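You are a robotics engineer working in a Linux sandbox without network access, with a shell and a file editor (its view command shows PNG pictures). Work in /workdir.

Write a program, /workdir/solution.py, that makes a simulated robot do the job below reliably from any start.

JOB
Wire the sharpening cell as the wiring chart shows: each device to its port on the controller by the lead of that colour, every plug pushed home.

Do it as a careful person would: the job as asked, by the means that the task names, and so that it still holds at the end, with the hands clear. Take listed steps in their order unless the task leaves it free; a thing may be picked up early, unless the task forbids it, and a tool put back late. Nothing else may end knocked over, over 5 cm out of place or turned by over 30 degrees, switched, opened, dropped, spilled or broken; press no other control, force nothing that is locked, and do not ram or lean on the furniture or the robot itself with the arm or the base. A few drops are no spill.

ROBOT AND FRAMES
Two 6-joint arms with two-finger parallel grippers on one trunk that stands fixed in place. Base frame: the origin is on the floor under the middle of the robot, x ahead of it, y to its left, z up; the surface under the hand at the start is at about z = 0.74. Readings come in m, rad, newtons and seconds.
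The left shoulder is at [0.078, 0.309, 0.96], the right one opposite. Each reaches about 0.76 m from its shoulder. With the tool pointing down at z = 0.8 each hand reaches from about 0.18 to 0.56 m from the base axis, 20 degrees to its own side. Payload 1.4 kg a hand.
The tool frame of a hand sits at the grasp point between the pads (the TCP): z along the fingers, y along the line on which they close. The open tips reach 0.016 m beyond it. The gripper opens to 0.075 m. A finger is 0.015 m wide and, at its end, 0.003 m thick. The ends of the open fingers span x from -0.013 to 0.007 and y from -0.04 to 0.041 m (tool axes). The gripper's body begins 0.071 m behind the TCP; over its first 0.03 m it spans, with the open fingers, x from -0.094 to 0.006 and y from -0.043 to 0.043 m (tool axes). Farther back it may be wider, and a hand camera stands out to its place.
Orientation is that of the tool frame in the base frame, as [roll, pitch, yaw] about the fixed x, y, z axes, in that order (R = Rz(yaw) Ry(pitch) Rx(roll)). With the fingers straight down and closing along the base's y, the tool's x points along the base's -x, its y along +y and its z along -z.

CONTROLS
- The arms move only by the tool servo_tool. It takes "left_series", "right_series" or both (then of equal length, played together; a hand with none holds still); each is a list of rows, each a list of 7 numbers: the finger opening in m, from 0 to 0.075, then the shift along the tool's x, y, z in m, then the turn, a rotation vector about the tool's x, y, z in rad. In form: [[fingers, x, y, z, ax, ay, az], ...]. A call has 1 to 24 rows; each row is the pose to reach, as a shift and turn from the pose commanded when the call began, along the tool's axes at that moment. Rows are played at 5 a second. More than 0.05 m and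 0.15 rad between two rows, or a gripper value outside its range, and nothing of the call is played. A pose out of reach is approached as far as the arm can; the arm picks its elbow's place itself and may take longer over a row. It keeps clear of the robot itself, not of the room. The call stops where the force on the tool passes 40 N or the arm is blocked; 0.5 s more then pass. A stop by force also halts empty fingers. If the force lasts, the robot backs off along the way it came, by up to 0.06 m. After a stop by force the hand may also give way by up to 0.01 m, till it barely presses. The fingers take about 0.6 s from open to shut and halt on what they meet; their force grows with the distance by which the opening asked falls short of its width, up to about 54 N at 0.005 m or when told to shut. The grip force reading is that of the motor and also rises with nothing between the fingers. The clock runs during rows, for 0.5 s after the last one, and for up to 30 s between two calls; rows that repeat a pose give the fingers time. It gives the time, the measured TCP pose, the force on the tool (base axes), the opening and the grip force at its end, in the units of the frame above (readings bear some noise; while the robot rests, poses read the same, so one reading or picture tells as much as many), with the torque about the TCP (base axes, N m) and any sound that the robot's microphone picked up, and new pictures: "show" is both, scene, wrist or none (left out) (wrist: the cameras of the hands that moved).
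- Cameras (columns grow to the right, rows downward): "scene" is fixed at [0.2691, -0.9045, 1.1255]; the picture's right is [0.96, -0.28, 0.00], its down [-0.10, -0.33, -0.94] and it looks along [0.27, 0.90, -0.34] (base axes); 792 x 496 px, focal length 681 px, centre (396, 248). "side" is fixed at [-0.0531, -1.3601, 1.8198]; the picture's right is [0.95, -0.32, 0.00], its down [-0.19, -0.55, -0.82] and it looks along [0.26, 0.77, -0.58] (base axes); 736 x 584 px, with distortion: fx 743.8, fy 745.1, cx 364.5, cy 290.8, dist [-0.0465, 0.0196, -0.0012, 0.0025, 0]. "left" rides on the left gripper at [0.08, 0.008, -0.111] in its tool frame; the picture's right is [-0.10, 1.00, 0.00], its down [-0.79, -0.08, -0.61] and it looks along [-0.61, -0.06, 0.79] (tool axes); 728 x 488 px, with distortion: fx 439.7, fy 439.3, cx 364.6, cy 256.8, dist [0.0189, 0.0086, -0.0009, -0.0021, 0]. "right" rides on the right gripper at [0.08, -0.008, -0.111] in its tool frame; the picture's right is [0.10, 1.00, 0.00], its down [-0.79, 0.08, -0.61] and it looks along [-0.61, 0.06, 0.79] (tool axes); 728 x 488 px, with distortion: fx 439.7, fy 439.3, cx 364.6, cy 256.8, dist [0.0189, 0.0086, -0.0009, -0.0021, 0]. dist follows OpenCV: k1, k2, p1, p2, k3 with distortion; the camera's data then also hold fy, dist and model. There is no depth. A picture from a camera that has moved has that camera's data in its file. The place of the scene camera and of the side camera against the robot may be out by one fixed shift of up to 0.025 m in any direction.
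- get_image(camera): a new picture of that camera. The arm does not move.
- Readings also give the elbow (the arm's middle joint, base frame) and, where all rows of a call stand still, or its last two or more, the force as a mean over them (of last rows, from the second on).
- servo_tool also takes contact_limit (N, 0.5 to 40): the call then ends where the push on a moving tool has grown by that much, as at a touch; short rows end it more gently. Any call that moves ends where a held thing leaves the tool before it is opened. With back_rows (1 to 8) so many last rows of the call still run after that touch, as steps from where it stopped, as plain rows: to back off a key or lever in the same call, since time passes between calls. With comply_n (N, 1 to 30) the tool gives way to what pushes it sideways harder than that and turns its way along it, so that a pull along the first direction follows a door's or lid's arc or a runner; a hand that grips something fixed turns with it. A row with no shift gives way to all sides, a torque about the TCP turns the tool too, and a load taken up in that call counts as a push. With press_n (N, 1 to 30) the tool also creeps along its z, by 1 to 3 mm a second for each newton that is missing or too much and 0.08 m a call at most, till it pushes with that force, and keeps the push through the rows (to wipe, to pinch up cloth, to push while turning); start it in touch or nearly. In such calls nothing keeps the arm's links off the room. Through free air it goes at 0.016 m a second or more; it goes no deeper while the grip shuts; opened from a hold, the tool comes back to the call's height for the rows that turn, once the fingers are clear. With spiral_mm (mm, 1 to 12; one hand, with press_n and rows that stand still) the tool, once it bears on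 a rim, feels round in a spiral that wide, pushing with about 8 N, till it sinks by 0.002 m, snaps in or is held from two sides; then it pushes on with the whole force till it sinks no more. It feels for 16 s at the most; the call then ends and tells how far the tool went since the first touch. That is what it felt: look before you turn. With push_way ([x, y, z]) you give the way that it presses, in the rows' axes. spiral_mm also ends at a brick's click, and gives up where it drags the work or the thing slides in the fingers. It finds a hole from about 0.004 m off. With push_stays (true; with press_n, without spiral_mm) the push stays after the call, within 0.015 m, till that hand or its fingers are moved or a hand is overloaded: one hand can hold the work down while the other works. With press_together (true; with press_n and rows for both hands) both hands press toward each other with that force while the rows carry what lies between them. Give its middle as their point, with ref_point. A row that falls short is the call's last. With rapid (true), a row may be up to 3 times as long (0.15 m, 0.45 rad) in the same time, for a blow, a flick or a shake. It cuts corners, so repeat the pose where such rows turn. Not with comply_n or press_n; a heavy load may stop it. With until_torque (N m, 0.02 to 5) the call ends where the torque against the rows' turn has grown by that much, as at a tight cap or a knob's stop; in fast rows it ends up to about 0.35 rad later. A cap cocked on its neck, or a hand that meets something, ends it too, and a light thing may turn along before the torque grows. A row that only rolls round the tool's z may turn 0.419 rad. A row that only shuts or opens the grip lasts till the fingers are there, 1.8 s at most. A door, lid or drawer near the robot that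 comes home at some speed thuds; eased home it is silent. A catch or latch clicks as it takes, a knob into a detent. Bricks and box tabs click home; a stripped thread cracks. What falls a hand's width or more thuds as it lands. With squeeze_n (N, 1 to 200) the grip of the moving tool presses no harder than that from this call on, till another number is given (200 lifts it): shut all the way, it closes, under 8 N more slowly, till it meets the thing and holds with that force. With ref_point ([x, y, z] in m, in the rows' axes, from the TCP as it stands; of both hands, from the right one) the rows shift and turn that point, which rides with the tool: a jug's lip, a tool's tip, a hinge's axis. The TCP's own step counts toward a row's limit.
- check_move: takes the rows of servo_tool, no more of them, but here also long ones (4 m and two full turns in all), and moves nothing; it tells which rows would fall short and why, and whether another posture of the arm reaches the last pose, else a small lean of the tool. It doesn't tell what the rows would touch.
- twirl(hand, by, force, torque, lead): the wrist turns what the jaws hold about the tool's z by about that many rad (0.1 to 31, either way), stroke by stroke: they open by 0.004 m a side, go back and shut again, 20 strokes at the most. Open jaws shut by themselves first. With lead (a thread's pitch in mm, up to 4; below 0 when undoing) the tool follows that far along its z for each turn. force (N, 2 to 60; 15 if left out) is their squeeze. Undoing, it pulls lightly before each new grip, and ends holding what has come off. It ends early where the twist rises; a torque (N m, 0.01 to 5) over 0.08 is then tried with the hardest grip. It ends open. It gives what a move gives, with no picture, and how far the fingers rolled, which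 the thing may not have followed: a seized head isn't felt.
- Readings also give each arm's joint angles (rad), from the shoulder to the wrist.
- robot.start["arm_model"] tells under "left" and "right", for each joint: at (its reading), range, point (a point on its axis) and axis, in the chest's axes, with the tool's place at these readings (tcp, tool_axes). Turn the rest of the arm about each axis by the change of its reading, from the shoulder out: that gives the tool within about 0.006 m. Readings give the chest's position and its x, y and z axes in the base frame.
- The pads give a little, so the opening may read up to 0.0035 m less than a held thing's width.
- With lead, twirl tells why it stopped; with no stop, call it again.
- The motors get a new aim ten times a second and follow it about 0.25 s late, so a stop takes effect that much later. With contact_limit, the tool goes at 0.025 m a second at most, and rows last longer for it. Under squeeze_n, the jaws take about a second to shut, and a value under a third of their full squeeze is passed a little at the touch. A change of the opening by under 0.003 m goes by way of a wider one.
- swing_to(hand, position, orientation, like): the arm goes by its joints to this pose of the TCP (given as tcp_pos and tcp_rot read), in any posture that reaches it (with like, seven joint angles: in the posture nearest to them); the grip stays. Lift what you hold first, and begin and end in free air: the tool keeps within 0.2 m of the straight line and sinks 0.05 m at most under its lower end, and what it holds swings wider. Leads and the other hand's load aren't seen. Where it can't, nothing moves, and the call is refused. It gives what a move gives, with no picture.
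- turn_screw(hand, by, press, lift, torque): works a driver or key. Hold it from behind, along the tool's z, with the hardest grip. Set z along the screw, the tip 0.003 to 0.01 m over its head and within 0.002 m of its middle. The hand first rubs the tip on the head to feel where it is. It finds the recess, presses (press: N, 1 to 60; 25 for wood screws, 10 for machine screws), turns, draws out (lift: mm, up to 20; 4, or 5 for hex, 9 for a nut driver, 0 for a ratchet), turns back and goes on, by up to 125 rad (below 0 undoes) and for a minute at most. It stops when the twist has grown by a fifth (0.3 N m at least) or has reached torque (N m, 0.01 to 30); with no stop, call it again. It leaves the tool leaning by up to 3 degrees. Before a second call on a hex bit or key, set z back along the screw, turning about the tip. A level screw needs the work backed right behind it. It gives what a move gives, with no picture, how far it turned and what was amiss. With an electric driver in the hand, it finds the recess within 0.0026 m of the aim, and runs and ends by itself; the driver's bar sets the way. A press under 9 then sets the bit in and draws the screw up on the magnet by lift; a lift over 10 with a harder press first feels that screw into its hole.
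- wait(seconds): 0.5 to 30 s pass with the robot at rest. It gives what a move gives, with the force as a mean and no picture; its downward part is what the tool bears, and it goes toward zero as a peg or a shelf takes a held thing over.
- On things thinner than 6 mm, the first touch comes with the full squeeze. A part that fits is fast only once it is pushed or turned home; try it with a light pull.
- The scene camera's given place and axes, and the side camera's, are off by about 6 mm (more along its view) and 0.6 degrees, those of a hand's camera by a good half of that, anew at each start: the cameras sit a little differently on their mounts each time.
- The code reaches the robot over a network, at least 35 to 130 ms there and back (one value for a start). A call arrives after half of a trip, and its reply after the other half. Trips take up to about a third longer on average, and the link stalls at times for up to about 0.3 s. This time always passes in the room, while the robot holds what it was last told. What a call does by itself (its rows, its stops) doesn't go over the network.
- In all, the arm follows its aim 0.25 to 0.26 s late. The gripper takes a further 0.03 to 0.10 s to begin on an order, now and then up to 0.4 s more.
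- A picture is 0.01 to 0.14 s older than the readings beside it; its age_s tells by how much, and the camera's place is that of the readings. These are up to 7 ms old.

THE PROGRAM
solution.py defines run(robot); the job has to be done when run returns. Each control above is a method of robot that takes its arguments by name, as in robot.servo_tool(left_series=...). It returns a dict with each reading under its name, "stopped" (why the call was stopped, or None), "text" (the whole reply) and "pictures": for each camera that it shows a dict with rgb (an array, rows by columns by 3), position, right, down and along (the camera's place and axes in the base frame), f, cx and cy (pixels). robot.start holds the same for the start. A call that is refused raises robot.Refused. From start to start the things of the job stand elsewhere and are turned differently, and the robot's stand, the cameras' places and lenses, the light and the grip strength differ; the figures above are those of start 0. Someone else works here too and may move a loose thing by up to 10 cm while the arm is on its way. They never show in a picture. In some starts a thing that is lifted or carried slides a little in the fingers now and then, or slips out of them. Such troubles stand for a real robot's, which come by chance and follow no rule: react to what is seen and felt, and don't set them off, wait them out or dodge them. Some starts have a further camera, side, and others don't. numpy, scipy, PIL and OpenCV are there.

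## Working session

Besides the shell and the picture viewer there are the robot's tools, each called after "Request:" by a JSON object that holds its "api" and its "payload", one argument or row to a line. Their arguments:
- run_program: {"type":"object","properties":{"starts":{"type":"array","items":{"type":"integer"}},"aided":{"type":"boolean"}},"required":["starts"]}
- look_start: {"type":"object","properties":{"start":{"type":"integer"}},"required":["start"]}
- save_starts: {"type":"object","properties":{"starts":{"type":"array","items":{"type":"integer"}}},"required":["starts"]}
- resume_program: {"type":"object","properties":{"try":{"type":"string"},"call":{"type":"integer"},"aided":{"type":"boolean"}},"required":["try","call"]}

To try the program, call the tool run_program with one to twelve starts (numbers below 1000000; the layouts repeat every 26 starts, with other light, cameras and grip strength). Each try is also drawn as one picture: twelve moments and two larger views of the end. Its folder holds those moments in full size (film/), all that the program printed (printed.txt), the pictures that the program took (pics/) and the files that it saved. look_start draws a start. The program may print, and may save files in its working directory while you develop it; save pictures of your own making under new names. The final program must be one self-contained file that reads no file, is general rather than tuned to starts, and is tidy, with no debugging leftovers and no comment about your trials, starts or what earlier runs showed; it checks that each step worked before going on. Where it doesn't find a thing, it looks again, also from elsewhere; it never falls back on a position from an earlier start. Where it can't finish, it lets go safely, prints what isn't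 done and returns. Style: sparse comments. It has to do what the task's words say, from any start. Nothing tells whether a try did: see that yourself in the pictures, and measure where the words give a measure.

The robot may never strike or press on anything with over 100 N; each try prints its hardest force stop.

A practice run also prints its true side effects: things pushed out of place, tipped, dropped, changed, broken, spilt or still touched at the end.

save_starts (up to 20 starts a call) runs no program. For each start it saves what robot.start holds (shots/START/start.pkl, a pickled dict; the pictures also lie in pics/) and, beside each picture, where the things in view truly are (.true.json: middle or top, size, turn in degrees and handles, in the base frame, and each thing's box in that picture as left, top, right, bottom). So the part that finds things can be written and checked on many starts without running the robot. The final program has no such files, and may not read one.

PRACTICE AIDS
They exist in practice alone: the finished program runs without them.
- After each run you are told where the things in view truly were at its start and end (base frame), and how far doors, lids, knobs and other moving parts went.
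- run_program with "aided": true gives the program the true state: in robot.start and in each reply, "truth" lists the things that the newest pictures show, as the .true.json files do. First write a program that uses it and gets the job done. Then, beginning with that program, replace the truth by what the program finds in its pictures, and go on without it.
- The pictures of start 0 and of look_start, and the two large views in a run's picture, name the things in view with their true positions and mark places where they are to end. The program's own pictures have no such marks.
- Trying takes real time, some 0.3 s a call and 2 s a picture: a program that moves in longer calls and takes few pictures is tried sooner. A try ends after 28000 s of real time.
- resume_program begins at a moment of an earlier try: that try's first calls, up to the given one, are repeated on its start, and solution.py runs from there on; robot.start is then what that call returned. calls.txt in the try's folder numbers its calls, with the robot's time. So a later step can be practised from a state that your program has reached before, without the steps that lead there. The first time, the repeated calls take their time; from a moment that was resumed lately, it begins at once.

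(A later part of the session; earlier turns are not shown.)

View /workdir/tmp/a.png

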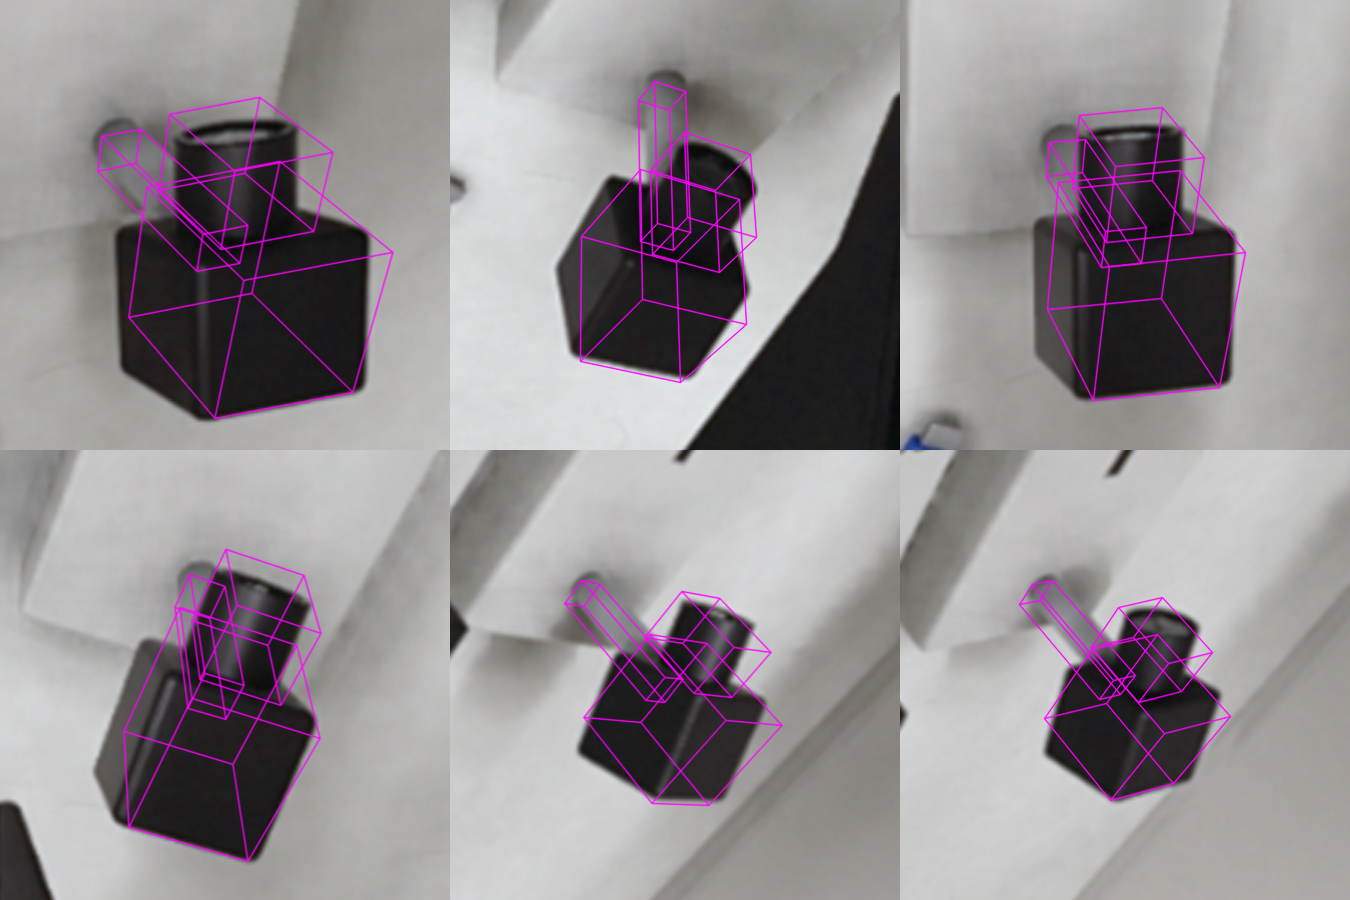

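```bash
cd /workdir && ls -la . src && cat src/a_kin.py
```

```text
.:
total 88
drwxr-xr-x  8 agent agent  4096 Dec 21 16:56 .
drwxr-xr-x 22 root  root   4096 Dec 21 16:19 ..
-rw-r--r--  1 agent agent   383 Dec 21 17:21 build.py
-rw-r--r--  1 agent agent   616 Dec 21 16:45 dev.py
-rw-r--r--  1 agent agent   187 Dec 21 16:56 m.py
-rw-r--r--  1 agent agent  1819 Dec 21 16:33 mont.py
drwxr-xr-x  2 agent agent  4096 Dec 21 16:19 pics
drwxr-xr-x 18 agent agent  4096 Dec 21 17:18 runs
drwxr-xr-x 34 agent agent  4096 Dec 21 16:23 shots
-rw-r--r--  1 agent agent 34839 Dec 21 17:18 solution.py
drwxr-xr-x  2 agent agent  4096 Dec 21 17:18 src
drwxr-xr-x  3 agent agent  4096 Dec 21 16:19 start0
drwxr-xr-x  2 agent agent  4096 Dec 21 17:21 tmp

src:
total 84
drwxr-xr-x 2 agent agent  4096 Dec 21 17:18 .
drwxr-xr-x 8 agent agent  4096 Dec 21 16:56 ..
-rw-r--r-- 1 agent agent  5769 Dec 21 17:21 a_kin.py
-rw-r--r-- 1 agent agent 10905 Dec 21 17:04 b_vision.py
-rw-r--r-- 1 agent agent  9620 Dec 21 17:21 c_calib.py
-rw-r--r-- 1 agent agent  6587 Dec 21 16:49 d_arm.py
-rw-r--r-- 1 agent agent  2869 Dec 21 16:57 x_dev.py
-rw-r--r-- 1 agent agent  1419 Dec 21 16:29 x_id.py
-rw-r--r-- 1 agent agent  1676 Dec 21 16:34 x_survey.py
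-rw-r--r-- 1 agent agent  1844 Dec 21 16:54 y_exp1.py
-rw-r--r-- 1 agent agent  1483 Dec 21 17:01 y_exp2.py
-rw-r--r-- 1 agent agent  1764 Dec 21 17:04 y_exp3.py
-rw-r--r-- 1 agent agent   978 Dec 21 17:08 y_exp4.py
-rw-r--r-- 1 agent agent  1381 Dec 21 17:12 y_exp5.py
-rw-r--r-- 1 agent agent   472 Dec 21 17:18 y_exp6.py
import numpy as np
import cv2
from scipy.spatial import cKDTree
from scipy.spatial.transform import Rotation as Rot

JOINTS = [0, 1, 3, 4, 5, 6]
DOWN = np.diag([-1.0, 1.0, -1.0])
EX, EY, EZ = np.eye(3)
DEG = np.pi / 180


def norm(v):
    return float(np.linalg.norm(v))


def unit(v):
    return np.asarray(v, float) / (norm(v) + 1e-12)


def rot(w):
    return cv2.Rodrigues(np.asarray(w, float).reshape(3))[0]


def rotvec(R):
    return Rot.from_matrix(R).as_rotvec()


def turns(axis, angles):
    angles = np.asarray(angles, float)
    return Rot.from_rotvec(np.outer(angles.ravel(), axis)).as_matrix().reshape(angles.shape + (3, 3))


def frame(R, p):
    R, p = np.asarray(R), np.asarray(p)
    T = np.zeros(np.broadcast_shapes(R.shape[:-2], p.shape[:-1]) + (4, 4))
    T[..., :3, :3], T[..., :3, 3], T[..., 3, 3] = R, p, 1
    return T


def shifted(T, d):
    return frame(T[..., :3, :3], T[..., :3, 3] + d)


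def backed(T, distance):
    return shifted(T, -distance * T[..., :3, 2])


def inv(T):
    return frame(T[:3, :3].T, -T[:3, :3].T @ T[:3, 3])


def apply(T, p):
    p = np.asarray(p, float)
    return p @ np.swapaxes(T[..., :3, :3], -1, -2) + (T[..., None, :3, 3] if p.ndim > 1 else T[..., :3, 3])


def wrap(a):
    return (a + np.pi) % (2 * np.pi) - np.pi


def squared(M):
    u, _, vt = np.linalg.svd(M)
    return u @ vt


def between(A, B, s):
    R = rot(s * rotvec(B[:3, :3] @ A[:3, :3].T)) @ A[:3, :3]
    return frame(R, A[:3, 3] + s * (B[:3, 3] - A[:3, 3]))


def apart(A, B):
    return norm(A[:3, 3] - B[:3, 3]), norm(rotvec(A[:3, :3] @ B[:3, :3].T))


def attitude(yaw=0.0, lean=0.0, side=0.0):
    """Fingers down, leaned away from the camera's side, then sideways, then turned about the vertical."""
    return turns(EZ, yaw) @ turns(EX, side) @ turns(-EY, lean) @ DOWN


class Chain:
    """Kinematics of one arm in the base frame."""

    def __init__(self, model, chest):
        self.q0 = np.array(model['at'])[JOINTS]
        self.lo, self.hi = np.array(model['range'])[JOINTS].T
        self.point = np.array(model['point'])[JOINTS] + chest
        self.axis = np.array([unit(a) for a in np.array(model['axis'])[JOINTS]])
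        self.T0 = frame(squared(np.array(model['tool_axes']).T), np.array(model['tcp']) + chest)
        self.square = np.array([0, 0, 1, 1, 1, 0]) * np.pi / 2
        T, p, a = self.links(self.square)
        self.signs = np.sign([a[0, 2], a[4, 0], a[5, 2]])
        self.foot = p[0, :2]
        wrist = np.array([p[5, 0], p[5, 1], p[4, 2]])
        self.wrist = apply(inv(T), wrist)
        self.drop = p[3, 2] - p[4, 2]
        self.shoulder = np.array([p[1, 0] - p[0, 0], p[1, 2]])
        self.upper, self.fore = norm(p[2] - p[1]), norm(p[3] - p[2])
        self.crook = np.arctan2(p[3, 0] - p[2, 0], p[3, 2] - p[2, 2])

    def links(self, q):
        R, p = np.eye(3), np.zeros(3)
        points, axes = np.zeros((6, 3)), np.zeros((6, 3))
        for i in range(6):
            points[i], axes[i] = R @ self.point[i] + p, R @ self.axis[i]
            R = R @ rot(self.axis[i] * (q[i] - self.q0[i]))
            p = points[i] - R @ self.point[i]
        return frame(R, p) @ self.T0, points, axes

    def fk(self, q):
        return self.links(q)[0]

    def jacobian(self, q):
        T, points, axes = self.links(q)
        return T, np.vstack([np.cross(axes, T[:3, 3] - points).T, axes.T])

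    def ik(self, T):
        """Elbow-up joint angles for one pose or many, limits unchecked; NaN beyond the arm's length."""
        w = apply(T, self.wrist)
        dx, dy = w[..., 0] - self.foot[0], w[..., 1] - self.foot[1]
        yaw = np.arctan2(dy, dx)
        M = turns(-EZ, yaw) @ T[..., :3, :3] @ DOWN
        pitch, side = np.arctan2(M[..., 0, 2], M[..., 2, 2]), np.arcsin(np.clip(-M[..., 1, 2], -1, 1))
        roll = np.arctan2(M[..., 1, 0], M[..., 1, 1])
        r = np.hypot(dx, dy) + self.drop * np.sin(pitch) - self.shoulder[0]
        z = w[..., 2] + self.drop * np.cos(pitch) - self.shoulder[1]
        c = (r * r + z * z - self.upper ** 2 - self.fore ** 2) / (2 * self.upper * self.fore)
        bend = np.arccos(np.where(np.abs(c) < 0.975, c, np.nan))
        lift = np.arctan2(r, z) - np.arctan2(self.fore * np.sin(bend), self.upper + self.fore * c)
        elbow = bend - self.crook
        s = self.signs
        return self.square + np.stack([s[0] * yaw, lift, elbow, pitch - lift - elbow, s[1] * side, s[2] * roll], -1)

    def skeleton(self, q):
        """For many postures: the tool's pose, and the places of the elbow and the two wrist joints."""
        yaw, lift, elbow, pitch, side, roll = (q - self.square).T
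        yaw, side, roll, pitch = yaw * self.signs[0], side * self.signs[1], roll * self.signs[2], pitch + lift + elbow
        angles = np.c_[lift, lift + elbow + self.crook, pitch]
        lengths = [self.upper, self.fore, -self.drop]
        r = self.shoulder[0] + np.cumsum(np.sin(angles) * lengths, 1)
        z = self.shoulder[1] + np.cumsum(np.cos(angles) * lengths, 1)
        points = np.stack([self.foot[0] + r * np.cos(yaw)[:, None], self.foot[1] + r * np.sin(yaw)[:, None], z], -1)
        R = turns(EZ, yaw) @ turns(EY, pitch) @ turns(EX, side) @ turns(EZ, roll) @ DOWN
        return frame(R, points[:, 2] - R @ self.wrist), points

    def margin(self, q):
        return np.nan_to_num(np.minimum(q - self.lo, self.hi - q).min(-1), nan=-1.0)

    def weight_torque(self, q):
        T, p, a = self.links(q)
        parts = [(1.3, (p[1] + p[2]) / 2, 1), (1.0, (p[2] + p[3]) / 2, 2), (1.2, apply(T, [-0.044, 0, -0.15]), 5)]
        tau = np.zeros(6)
        for mass, centre, last in parts:
            d = centre - p[:last + 1]
            tau[:last + 1] += 9.8 * mass * (d[:, 0] * a[:last + 1, 1] - d[:, 1] * a[:last + 1, 0])
        return tau
```

```bash
cd /workdir && cat src/b_vision.py
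```

```text
TABLE, TOP = 0.74, 0.77
HUES = {'red': (0, 20), 'yellow': (46, 20), 'green': (132, 38), 'blue': (220, 28)}
# Half sizes of the body (thickness, width, length), and the pin's length and half width.
PLUGS = {'red': ((0.0065, 0.0065, 0.015), 0.009, 0.00275), 'yellow': ((0.0065, 0.0065, 0.015), 0.014, 0.00175),
         'green': ((0.0065, 0.0065, 0.015), 0.014, 0.00175), 'blue': ((0.005, 0.0085, 0.014), 0.012, 0.006)}
BEVEL = 0.0015
CORNERS = np.array([[i, j, k] for i in (-1, 1) for j in (-1, 1) for k in (-1, 1)], float)


def disc(size):
    size = int(size) | 1
    return cv2.getStructuringElement(cv2.MORPH_ELLIPSE, (size, size))


def sample(image, uv):
    uv = np.asarray(uv, np.float32).reshape(1, -1, 2)
    return cv2.remap(image, uv[..., 0], uv[..., 1], cv2.INTER_LINEAR, borderMode=cv2.BORDER_REPLICATE)[0]


def segment_distance(p, a, b):
    s = np.clip((p - a) @ (b - a) / ((b - a) @ (b - a) + 1e-12), 0, 1)
    return np.linalg.norm(p - a - s[:, None] * (b - a), axis=1)


class View:
    """An undistorted, white-balanced picture; T is the camera's pose."""

    def __init__(self, picture):
        self.f = np.array([picture['f'], picture.get('fy', picture['f'])], float)
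        self.c = np.array([picture['cx'], picture['cy']], float)
        self.T = frame(squared(np.c_[picture['right'], picture['down'], picture['along']]), picture['position'])
        rgb = np.ascontiguousarray(picture['rgb'])
        self.size = np.array(rgb.shape[1::-1])
        if picture.get('dist') is not None:
            K = np.array([[self.f[0], 0, self.c[0]], [0, self.f[1], self.c[1]], [0, 0, 1]])
            maps = cv2.initUndistortRectifyMap(K, np.array(picture['dist'], float), None, K,
                                               rgb.shape[1::-1], cv2.CV_32FC1)
            rgb = cv2.remap(rgb, *maps, cv2.INTER_CUBIC, borderMode=cv2.BORDER_REPLICATE)
        rgb = cv2.GaussianBlur(rgb.astype(np.float32), (0, 0), 0.6) + 2
        few = rgb[::4, ::4].reshape(-1, 3)
        light = few[few.sum(1) >= np.percentile(few.sum(1), 60)]
        warm = light[:, 0] / light[:, 2]
        self.rgb = rgb / np.median(light[warm >= np.percentile(warm, 40)], axis=0).astype(np.float32)
        self.grey = self.rgb.mean(2)
        self.hue, self.sat, self.val = cv2.split(cv2.cvtColor(self.rgb, cv2.COLOR_RGB2HSV))
        self.masks = {}

    def pixels(self, points):
        return points[..., :2] / np.maximum(points[..., 2:], 1e-3) * self.f + self.c

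    def project(self, points):
        return self.pixels(apply(inv(self.T), points))

    def inside(self, uv, border=0):
        return np.all((uv >= border) & (uv <= self.size - 1 - border), axis=-1)

    def rays(self, uv):
        uv = np.asarray(uv, float)
        return np.concatenate([(uv - self.c) / self.f, np.ones(uv.shape[:-1] + (1,))], -1) @ self.T[:3, :3].T

    def on_level(self, uv, z):
        rays = self.rays(uv)
        return self.T[:3, 3] + rays * (z - self.T[2, 3]) / np.minimum(rays[..., 2:], -1e-3)

    def scale(self, point):
        return self.f[0] / max(apply(inv(self.T), point)[2], 0.02)

    def tint(self, colour):
        """How much of each pixel has that colour, from 0 to 1."""
        if colour not in self.masks:
            hue, span = HUES[colour]
            chroma = self.sat * self.val * (np.abs((self.hue - hue + 180) % 360 - 180) < span)
            strong = chroma * ((self.sat > 0.48) & (chroma > 0.09))
            near = cv2.dilate(strong, disc(5))
            self.masks[colour] = np.where(near > 0, np.minimum(chroma / (near + 1e-6), 1), 0).astype(np.float32)
        return self.masks[colour]

    def marks(self):
        """Dark marks on the level of the box tops: pixel, place, length, width, fullness and direction."""
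        ground = cv2.morphologyEx(self.grey, cv2.MORPH_CLOSE, np.ones((29, 29), np.uint8))
        dark = 1 - self.grey / ground
        mask = (dark > 0.33) & (dark > 0.55 * cv2.dilate(dark, disc(7))) & (ground > 0.25)
        count, labels, stats, _ = cv2.connectedComponentsWithStats(mask.astype(np.uint8))
        found = []
        for i in range(1, count):
            x, y, w, h, area = stats[i]
            if not 5 <= area <= 1500 or not self.inside(np.array([[x, y], [x + w, y + h]]), 2).all():
                continue
            v, u = np.nonzero(labels[y:y + h, x:x + w] == i)
            u, v = u + x, v + y
            if self.sat[v, u].mean() > 0.55 and self.val[v, u].mean() > 0.2:
                continue
            places = self.on_level(np.c_[u, v], TOP)[:, :2]
            weight = np.abs(self.rays(np.c_[u, v])[:, 2]) ** -3
            middle = np.average(places, axis=0, weights=weight * dark[v, u])
            spread, axes = np.linalg.eigh(np.cov(places.T))
            width, length = np.sqrt(12 * np.maximum(spread, 1e-9))
            patch = weight.sum() * (self.T[2, 3] - TOP) ** 2 / self.f.prod()
            found.append([*self.project([*middle, TOP]), *middle, length, width, patch / (length * width),
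                          abs(axes[0, 1])])
        return np.array(found).reshape(-1, 8)


def outline_field(view, colour, centre, reach):
    """Signed distance (px, positive outside) to the colour's outline around a pixel."""
    lo = np.clip(np.floor(centre - reach), 0, view.size - 8).astype(int)
    hi = np.clip(np.ceil(centre + reach), lo + 8, view.size).astype(int)
    zoom = 3
    tint = cv2.resize(view.tint(colour)[lo[1]:hi[1], lo[0]:hi[0]], None, fx=zoom, fy=zoom,
                      interpolation=cv2.INTER_LINEAR)
    mask = (tint > 0.5).astype(np.uint8)
    outside = np.minimum(cv2.distanceTransform(1 - mask, cv2.DIST_L2, 5), 500)
    within = np.minimum(cv2.distanceTransform(mask, cv2.DIST_L2, 5), 500)
    field = cv2.GaussianBlur(np.where(mask, 0.5 - within, outside - 0.5).astype(np.float32) / zoom, (0, 0), 1.5)
    return lambda uv: sample(field, (uv - lo + 0.5) * zoom - 0.5)


def plug_outline(view, colour, C):
    """Points of the body's silhouette edges (plug frame) and their outward normals, for the plug at C in the camera."""
    half, pin, pin_half = PLUGS[colour]
    corners = CORNERS * (np.array(half) - BEVEL)
    uv = view.pixels(apply(C, corners))
    hull = cv2.convexHull(uv.astype(np.float32), returnPoints=False).ravel()
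    scale = view.f[0] / max(C[2, 3], 0.02)
    points, normals = [], []
    for a, b in zip(hull, np.roll(hull, -1)):
        count = int(np.ceil(norm(uv[b] - uv[a]) / scale / 0.0013))
        n = unit([uv[b, 1] - uv[a, 1], uv[a, 0] - uv[b, 0]])
        n *= np.sign(n @ (uv[a] - uv.mean(0)))
        points += [corners[a] + (corners[b] - corners[a]) * (k + 0.5) / count for k in range(count)]
        normals += [n] * count
    points, normals = np.array(points), np.array(normals)
    at = view.pixels(apply(C, points)) + normals * BEVEL * scale
    ends = view.pixels(apply(C, np.outer([-half[2] - 0.012, -half[2], half[2], half[2] + pin], EZ)))
    keep = segment_distance(at, ends[0], ends[1]) > 0.0042 * scale
    if C[:3, 2] @ (C[:3, 3] + C[:3, 2] * half[2]) < 0:
        keep &= segment_distance(at, ends[2], ends[3]) > (pin_half + 0.0006) * scale
    return points[keep], normals[keep]


def fit_plug(views, colour, T0, sigma, cameras=None, loose=0.004):
    """Fits the plug's pose (z toward the pin, y across its width) to its outlines.

    sigma is the allowed spread of shift and turn along the axes of the frame that T0 is given in;
    the cameras after the first may be out of place by loose.
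    Returns the pose, the share of the outline that agrees, and the share that is seen to disagree.
    """
    cameras = [inv(c) for c in (cameras or [v.T for v in views])]
    fields = []
    for view, cam in zip(views, cameras):
        p = apply(cam, T0[:3, 3])
        fields.append(outline_field(view, colour, view.pixels(p), 0.045 * view.f[0] / max(p[2], 0.05)))
    sigma = np.r_[sigma, np.full(3, 1e-6), np.full(3 * len(views) - 3, loose)]
    x = np.zeros(len(sigma))
    agree = disagree = 0.0
    for slack in (0.004, 0.004, 0.003, 0.003, 0.002, 0.002, 0.001, 0.001, 0.0006, 0.0006, 0.0005, 0.0005):
        T = frame(rot(x[3:6]) @ T0[:3, :3], T0[:3, 3] + x[:3])
        H, g, good, bad = np.diag(sigma ** -2.0), x / sigma ** 2, [], []
        for k, (view, cam, field) in enumerate(zip(views, cameras, fields)):
            at = np.r_[:6, 6 + 3 * k:9 + 3 * k]
            C = cam @ shifted(T, x[at[6:]])
            points, normals = plug_outline(view, colour, C)
            if len(points) < 4:
                return T, 0.0, 1.0
            P = apply(C, points)
            scale = view.f[0] / np.maximum(P[:, 2], 0.02)
            uv = view.pixels(P) + normals * (BEVEL * scale)[:, None]
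            r = field(uv)
            slope = np.c_[field(uv + [1, 0]) - field(uv - [1, 0]), field(uv + [0, 1]) - field(uv - [0, 1])] / 2
            facing = (slope * normals).sum(1)
            hidden = ~view.inside(uv, 1) | ((r > 1.5) & (sample(view.val, uv - normals) < 0.3))
            weight = ~hidden * (facing > 0.3) / (1 + (r / np.maximum(slack * scale, 0.8)) ** 2)
            dP = np.c_[normals, -(normals * P[:, :2]).sum(1) / P[:, 2]] * scale[:, None] @ cam[:3, :3]
            J = np.c_[dP, np.cross(points @ T[:3, :3].T, dP), dP]
            H[np.ix_(at, at)] += J.T @ (J * weight[:, None])
            g[at] += J.T @ (weight * r)
            close = np.abs(r) < np.maximum(0.0007 * scale, 1.1)
            good.append(close & ~hidden)
            bad.append(~close & ~hidden)
            view.fitted = C
        step = np.linalg.solve(H, -g)
        x += step / max(1.0, norm(step[:3]) / 0.008, norm(step[3:6]) / 0.3)
        agree, disagree = np.concatenate(good).mean(), np.concatenate(bad).mean()
    return frame(rot(x[3:6]) @ T0[:3, :3], T0[:3, 3] + x[:3]), float(agree), float(disagree)


def lying(colour, place, yaw, level=TABLE):
    along = np.array([np.cos(yaw), np.sin(yaw), 0])
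    return frame(np.c_[EZ, np.cross(along, EZ), along], [place[0], place[1], level + PLUGS[colour][0][0]])


def fingertips(view, mount):
    """Pixels of the two open fingers' tips, or None where they do not stand out."""
    found = []
    for uv in view.pixels(apply(inv(mount), FINGERTIPS)):
        x, y = np.round(uv).astype(int) - 40
        patch = cv2.resize(view.grey[y:y + 90, x:x + 80], None, fx=4, fy=4, interpolation=cv2.INTER_LINEAR)
        ground, finger = np.median(patch[:60]), np.percentile(patch[-60:], 8)
        if ground < 1.8 * finger:
            return None
        _, labels = cv2.connectedComponents((patch < (ground + finger) / 2).astype(np.uint8))
        v, u = np.nonzero(labels == labels[-20, np.argmin(patch[-20])])
        end = v < v.min() + 12
        if v.min() < 8 or np.ptp(u[end]) > 64:
            return None
        found.append([x + (u[end].mean() + 0.5) / 4 - 0.5, y + v.min() / 4 - 0.5])
    return np.array(found)


FINGERTIPS = np.array([[0.006, -0.039, 0.0152], [0.006, 0.039, 0.0152]])
```

```bash
cd /workdir && cat src/c_calib.py
```

```text
# The row of boxes, in its own frame: the origin lies amid the controller's ports, y runs along the sockets.
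SOCKETS = {'camera': 0.32, 'sensor': 0.2, 'CAM': 0.105, '1': 0.063, '2': 0.021, '3': -0.021, '4': -0.063,
           'MOTOR': -0.105, 'lamp': -0.2, 'relay': -0.32}
SOCKET_SIZE = {name: (0.0125, 0.005) if name in ('camera', 'CAM') else (0.0052, 0.0052) if name in ('MOTOR', 'relay')
               else (0.0035, 0.0035) for name in SOCKETS}
MARKS = np.array([[0, y, TOP] for y in SOCKETS.values()] + [[0.031, 0.008 * k - 0.06, TOP] for k in range(16)])
MARK_SIZE = np.array(list(SOCKET_SIZE.values()) + [(0.02, 0.0025)] * 16)


def mark_kinds(marks):
    """For each mark of the model, which of the seen marks have its shape."""
    length, width, full = marks[:, 4], marks[:, 5], marks[:, 6]
    L, W = MARK_SIZE[:, :1], MARK_SIZE[:, 1:]
    return ((length > 0.75 * L) & (length < 1.15 * L + 0.0022) & (width > 0.55 * W) & (width < 1.15 * W + 0.0016)
            & (full > 0.8))


def match_marks(marks, places, gate):
    if not len(marks):
        return np.zeros((0, 2), int)
    d = np.linalg.norm(places[:, None, :2] - marks[None, :, 2:4], axis=2) + ~mark_kinds(marks)
    nearest = d.argmin(1)
    pairs = [(i, j) for i, j in enumerate(nearest) if d[i, j] < gate and d[:, j].argmin() == i]
    return np.array(pairs, int).reshape(-1, 2)


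def search_marks(marks, places=None, spread=None):
    """Matches the seen marks to the model by trying pairs of sockets, near the expected places if there are any."""
    best, best_score = np.zeros((0, 2), int), 0.0
    if len(marks) < 2:
        return best
    model, seen = MARKS[:, 0] + 1j * MARKS[:, 1], marks[:, 2] + 1j * marks[:, 3]
    fits = mark_kinds(marks)
    options = np.argwhere(fits[:len(SOCKETS)])
    if places is not None:
        options = [(i, j) for i, j in options if norm(places[i, :2] - marks[j, 2:4]) < spread]
    for i, j in options:
        for k, m in options:
            if not i < k <= i + 4 or j == m:
                continue
            factor = (seen[m] - seen[j]) / (model[k] - model[i])
            if abs(abs(factor) - 1) > 0.12 or abs(np.angle(factor)) > 0.7:
                continue
            guess = seen[j] + factor * (model - model[i])
            pairs = match_marks(marks, np.c_[guess.real, guess.imag], 0.003)
            score = np.sum(np.where(pairs[:, 0] < len(SOCKETS), 1.0, 0.3)
                           * (1 - np.abs(guess[pairs[:, 0]] - seen[pairs[:, 1]]) / 0.006))
            if score > best_score:
                best, best_score = pairs, score
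    return best


class Calibration:
    """Finds the row's place and each arm's errors from the sockets and vents that the hand cameras see.

    Per arm: five terms for each joint (offset, give under weight, play by motion, play by weight, scale),
    then the turn and shift of the camera's mount, and the shift and tilt of the arm's foot.
    """
    MEAN = np.r_[np.zeros(6), 0, 0.001, 0.002, 0.005, 0.002, 0, -0.003, -0.001, -0.001, -0.001, -0.001, -0.001,
                 0, 0, 0, 0.002, 0.003, 0, np.zeros(17)]
    SPREAD = np.r_[0.015, 0.02, 0.02, 0.035, 0.03, 0.035, 1e-5, 0.001, 0.002, 0.006, 0.006, 1e-5, [0.0006] * 6,
                   1e-5, 1e-5, 1e-5, 0.002, 0.002, 1e-5, [0.005] * 6, [0.006] * 3, [0.003] * 3,
                   0.008, 0.004, 0.003, 0.003, 0.002]

    def __init__(self, chains, mounts):
        self.chains, self.mounts = chains, mounts
        self.x = {hand: self.MEAN.copy() for hand in chains}
        self.place = None
        self.sights, self.tips = [], {hand: [] for hand in chains}

    @property
    def row(self):
        return frame(np.eye(3), [*self.place, 0])

    def socket(self, name):
        return apply(self.row, [0, SOCKETS[name], TOP])

    def terms(self, hand, q, way=0.0):
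        chain = self.chains[hand]
        tau = chain.weight_torque(q)
        return np.array([np.ones(6), tau, way * np.ones(6), np.tanh(tau / 0.05), q - chain.square])

    def error(self, hand, terms):
        return (self.x[hand][:30].reshape(5, 6) * terms).sum(0)

    def foot(self, hand):
        x, p = self.x[hand], self.chains[hand].point[0]
        R = rot([x[39], x[40], 0])
        return frame(R, p - R @ p + x[36:39])

    def tool(self, hand, q, way=0.0):
        return self.foot(hand) @ self.chains[hand].fk(q + self.error(hand, self.terms(hand, q, way)))

    def mount(self, hand):
        return self.mounts[hand] @ frame(rot(self.x[hand][30:33]), self.x[hand][33:36])

    def joints(self, hand, T):
        """Motor angles that truly put the tool at T."""
        true = self.chains[hand].ik(inv(self.foot(hand)) @ T)
        if np.isnan(true).any():
            return true
        q = true - self.x[hand][:6]
        return true - self.error(hand, self.terms(hand, q))

    def locate(self, view):
        view.mount = self.mount(view.hand)
        view.tool = self.tool(view.hand, view.q, view.way)
        view.T = view.tool @ view.mount

    def learn(self, view):
        """Uses the marks in a picture; returns how many were recognised."""
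        marks = view.marks()
        known = sum(s[0] == view.hand for s in self.sights)
        if self.place is None:
            pairs = search_marks(marks)
            if np.sum(pairs[:, 0] < len(SOCKETS)) < 4 or len(pairs) < 9:
                return 0
            self.place = np.mean(marks[pairs[:, 1], 2:4] - MARKS[pairs[:, 0], :2], axis=0)
        else:
            places = apply(self.row, MARKS)
            pairs = search_marks(marks, places, 0.06 if known < 1 else 0.018 if known < 3 else 0.01)
            if len(pairs) < (7 if known < 1 else 2):
                pairs = match_marks(marks, places, 0.005 if known >= 3 else 0.0)
                pairs = pairs[pairs[:, 0] < len(SOCKETS)]
        if not len(pairs):
            return 0
        self.sights.append((view.hand, view.q, self.terms(view.hand, view.q, view.way), MARKS[pairs[:, 0]],
                            (marks[pairs[:, 1], :2] - view.c) / view.f))
        self.solve(6 if known < 3 else 2)
        self.locate(view)
        return len(pairs)

    def learn_tips(self, view):
        """Uses the open fingers' tips to place the camera on the hand."""
        mount = self.mounts[view.hand]
        tips = fingertips(view, mount)
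        if tips is None:
            return False
        tips = (tips - view.c) / view.f
        rays = np.c_[tips, np.ones(2)] @ mount[:3, :3].T
        depths = np.linalg.lstsq(np.c_[-rays[0], rays[1]], FINGERTIPS[1] - FINGERTIPS[0], rcond=None)[0]
        off = mount[:3, 3] + rays * depths[:, None] - FINGERTIPS
        if norm(off[1] - off[0]) > 0.001 or norm(off[0]) > 0.013:
            return False
        self.tips[view.hand].append(tips)
        return True

    @staticmethod
    def residual(P, seen):
        """Image residual of points in the camera frame, with its slopes by the points and by the mount."""
        slope = np.zeros((len(P), 2, 3))
        slope[:, 0, 0] = slope[:, 1, 1] = 1 / P[:, 2]
        slope[:, :, 2] = -P[:, :2] / P[:, 2:] ** 2
        by_mount = np.concatenate([np.cross(slope, P[:, None]), -slope], 2)
        return (P[:, :2] / P[:, 2:] - seen).ravel(), slope, by_mount.reshape(-1, 6)

    def solve(self, rounds):
        hands, n = list(self.chains), len(self.MEAN)
        spread = np.r_[self.SPREAD, self.SPREAD, 1.0, 1.0]
        for _ in range(rounds):
            H = np.diag(spread ** -2.0)
            g = np.r_[self.x[hands[0]] - self.MEAN, self.x[hands[1]] - self.MEAN, 0, 0] / spread ** 2
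            self.misfit = []
            poses = {hand: (self.foot(hand), self.mount(hand)) for hand in hands}
            for hand, q, terms, model, seen in self.sights:
                foot, mount = poses[hand]
                T, points, axes = self.chains[hand].links(q + self.error(hand, terms))
                points, axes = apply(foot, points[[0, 1, 2, 3, 4, 5, 0, 0]]), np.r_[axes @ foot[:3, :3].T, [EX, EY]]
                cam, P = foot @ T @ mount, apply(self.row, model)
                r, slope, by_mount = self.residual(apply(inv(cam), P), seen)
                slope = slope @ cam[:3, :3].T
                by_axis = -np.einsum('nak,njk->naj', slope, np.cross(axes, P[:, None] - points)).reshape(-1, 8)
                slope = slope.reshape(-1, 3)
                J = np.c_[np.tile(by_axis[:, :6], 5) * terms.ravel(), by_mount, -slope, by_axis[:, 6:], slope[:, :2]]
                # The marks of one picture share that posture's own small joint errors.
                shared = by_axis[:, :6] * 0.0012
                noise = np.full(len(r), 0.001 ** 2)
                for _ in range(2):
                    W = np.linalg.inv(np.diag(noise) + shared @ shared.T)
                    noise = 0.001 ** 2 * (1 + np.abs(noise * (W @ r)) / 0.002)
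                W /= 1 + np.sqrt(r @ W @ r / len(r)) / 4
                at = np.r_[np.arange(n) + n * hands.index(hand), 2 * n, 2 * n + 1]
                H[np.ix_(at, at)] += J.T @ W @ J
                g[at] += J.T @ W @ r
                self.misfit.append(r)
            for k, hand in enumerate(hands):
                if self.tips[hand]:
                    r, _, J = self.residual(apply(inv(poses[hand][1]), FINGERTIPS), np.median(self.tips[hand], axis=0))
                    at = n * k + np.arange(30, 36)
                    H[np.ix_(at, at)] += J.T @ J / 0.0012 ** 2
                    g[at] += J.T @ r / 0.0012 ** 2
            step = np.linalg.solve(H, -g)
            for k, hand in enumerate(hands):
                self.x[hand] = self.x[hand] + step[n * k:n * k + n]
            self.place = self.place + step[-2:]
```

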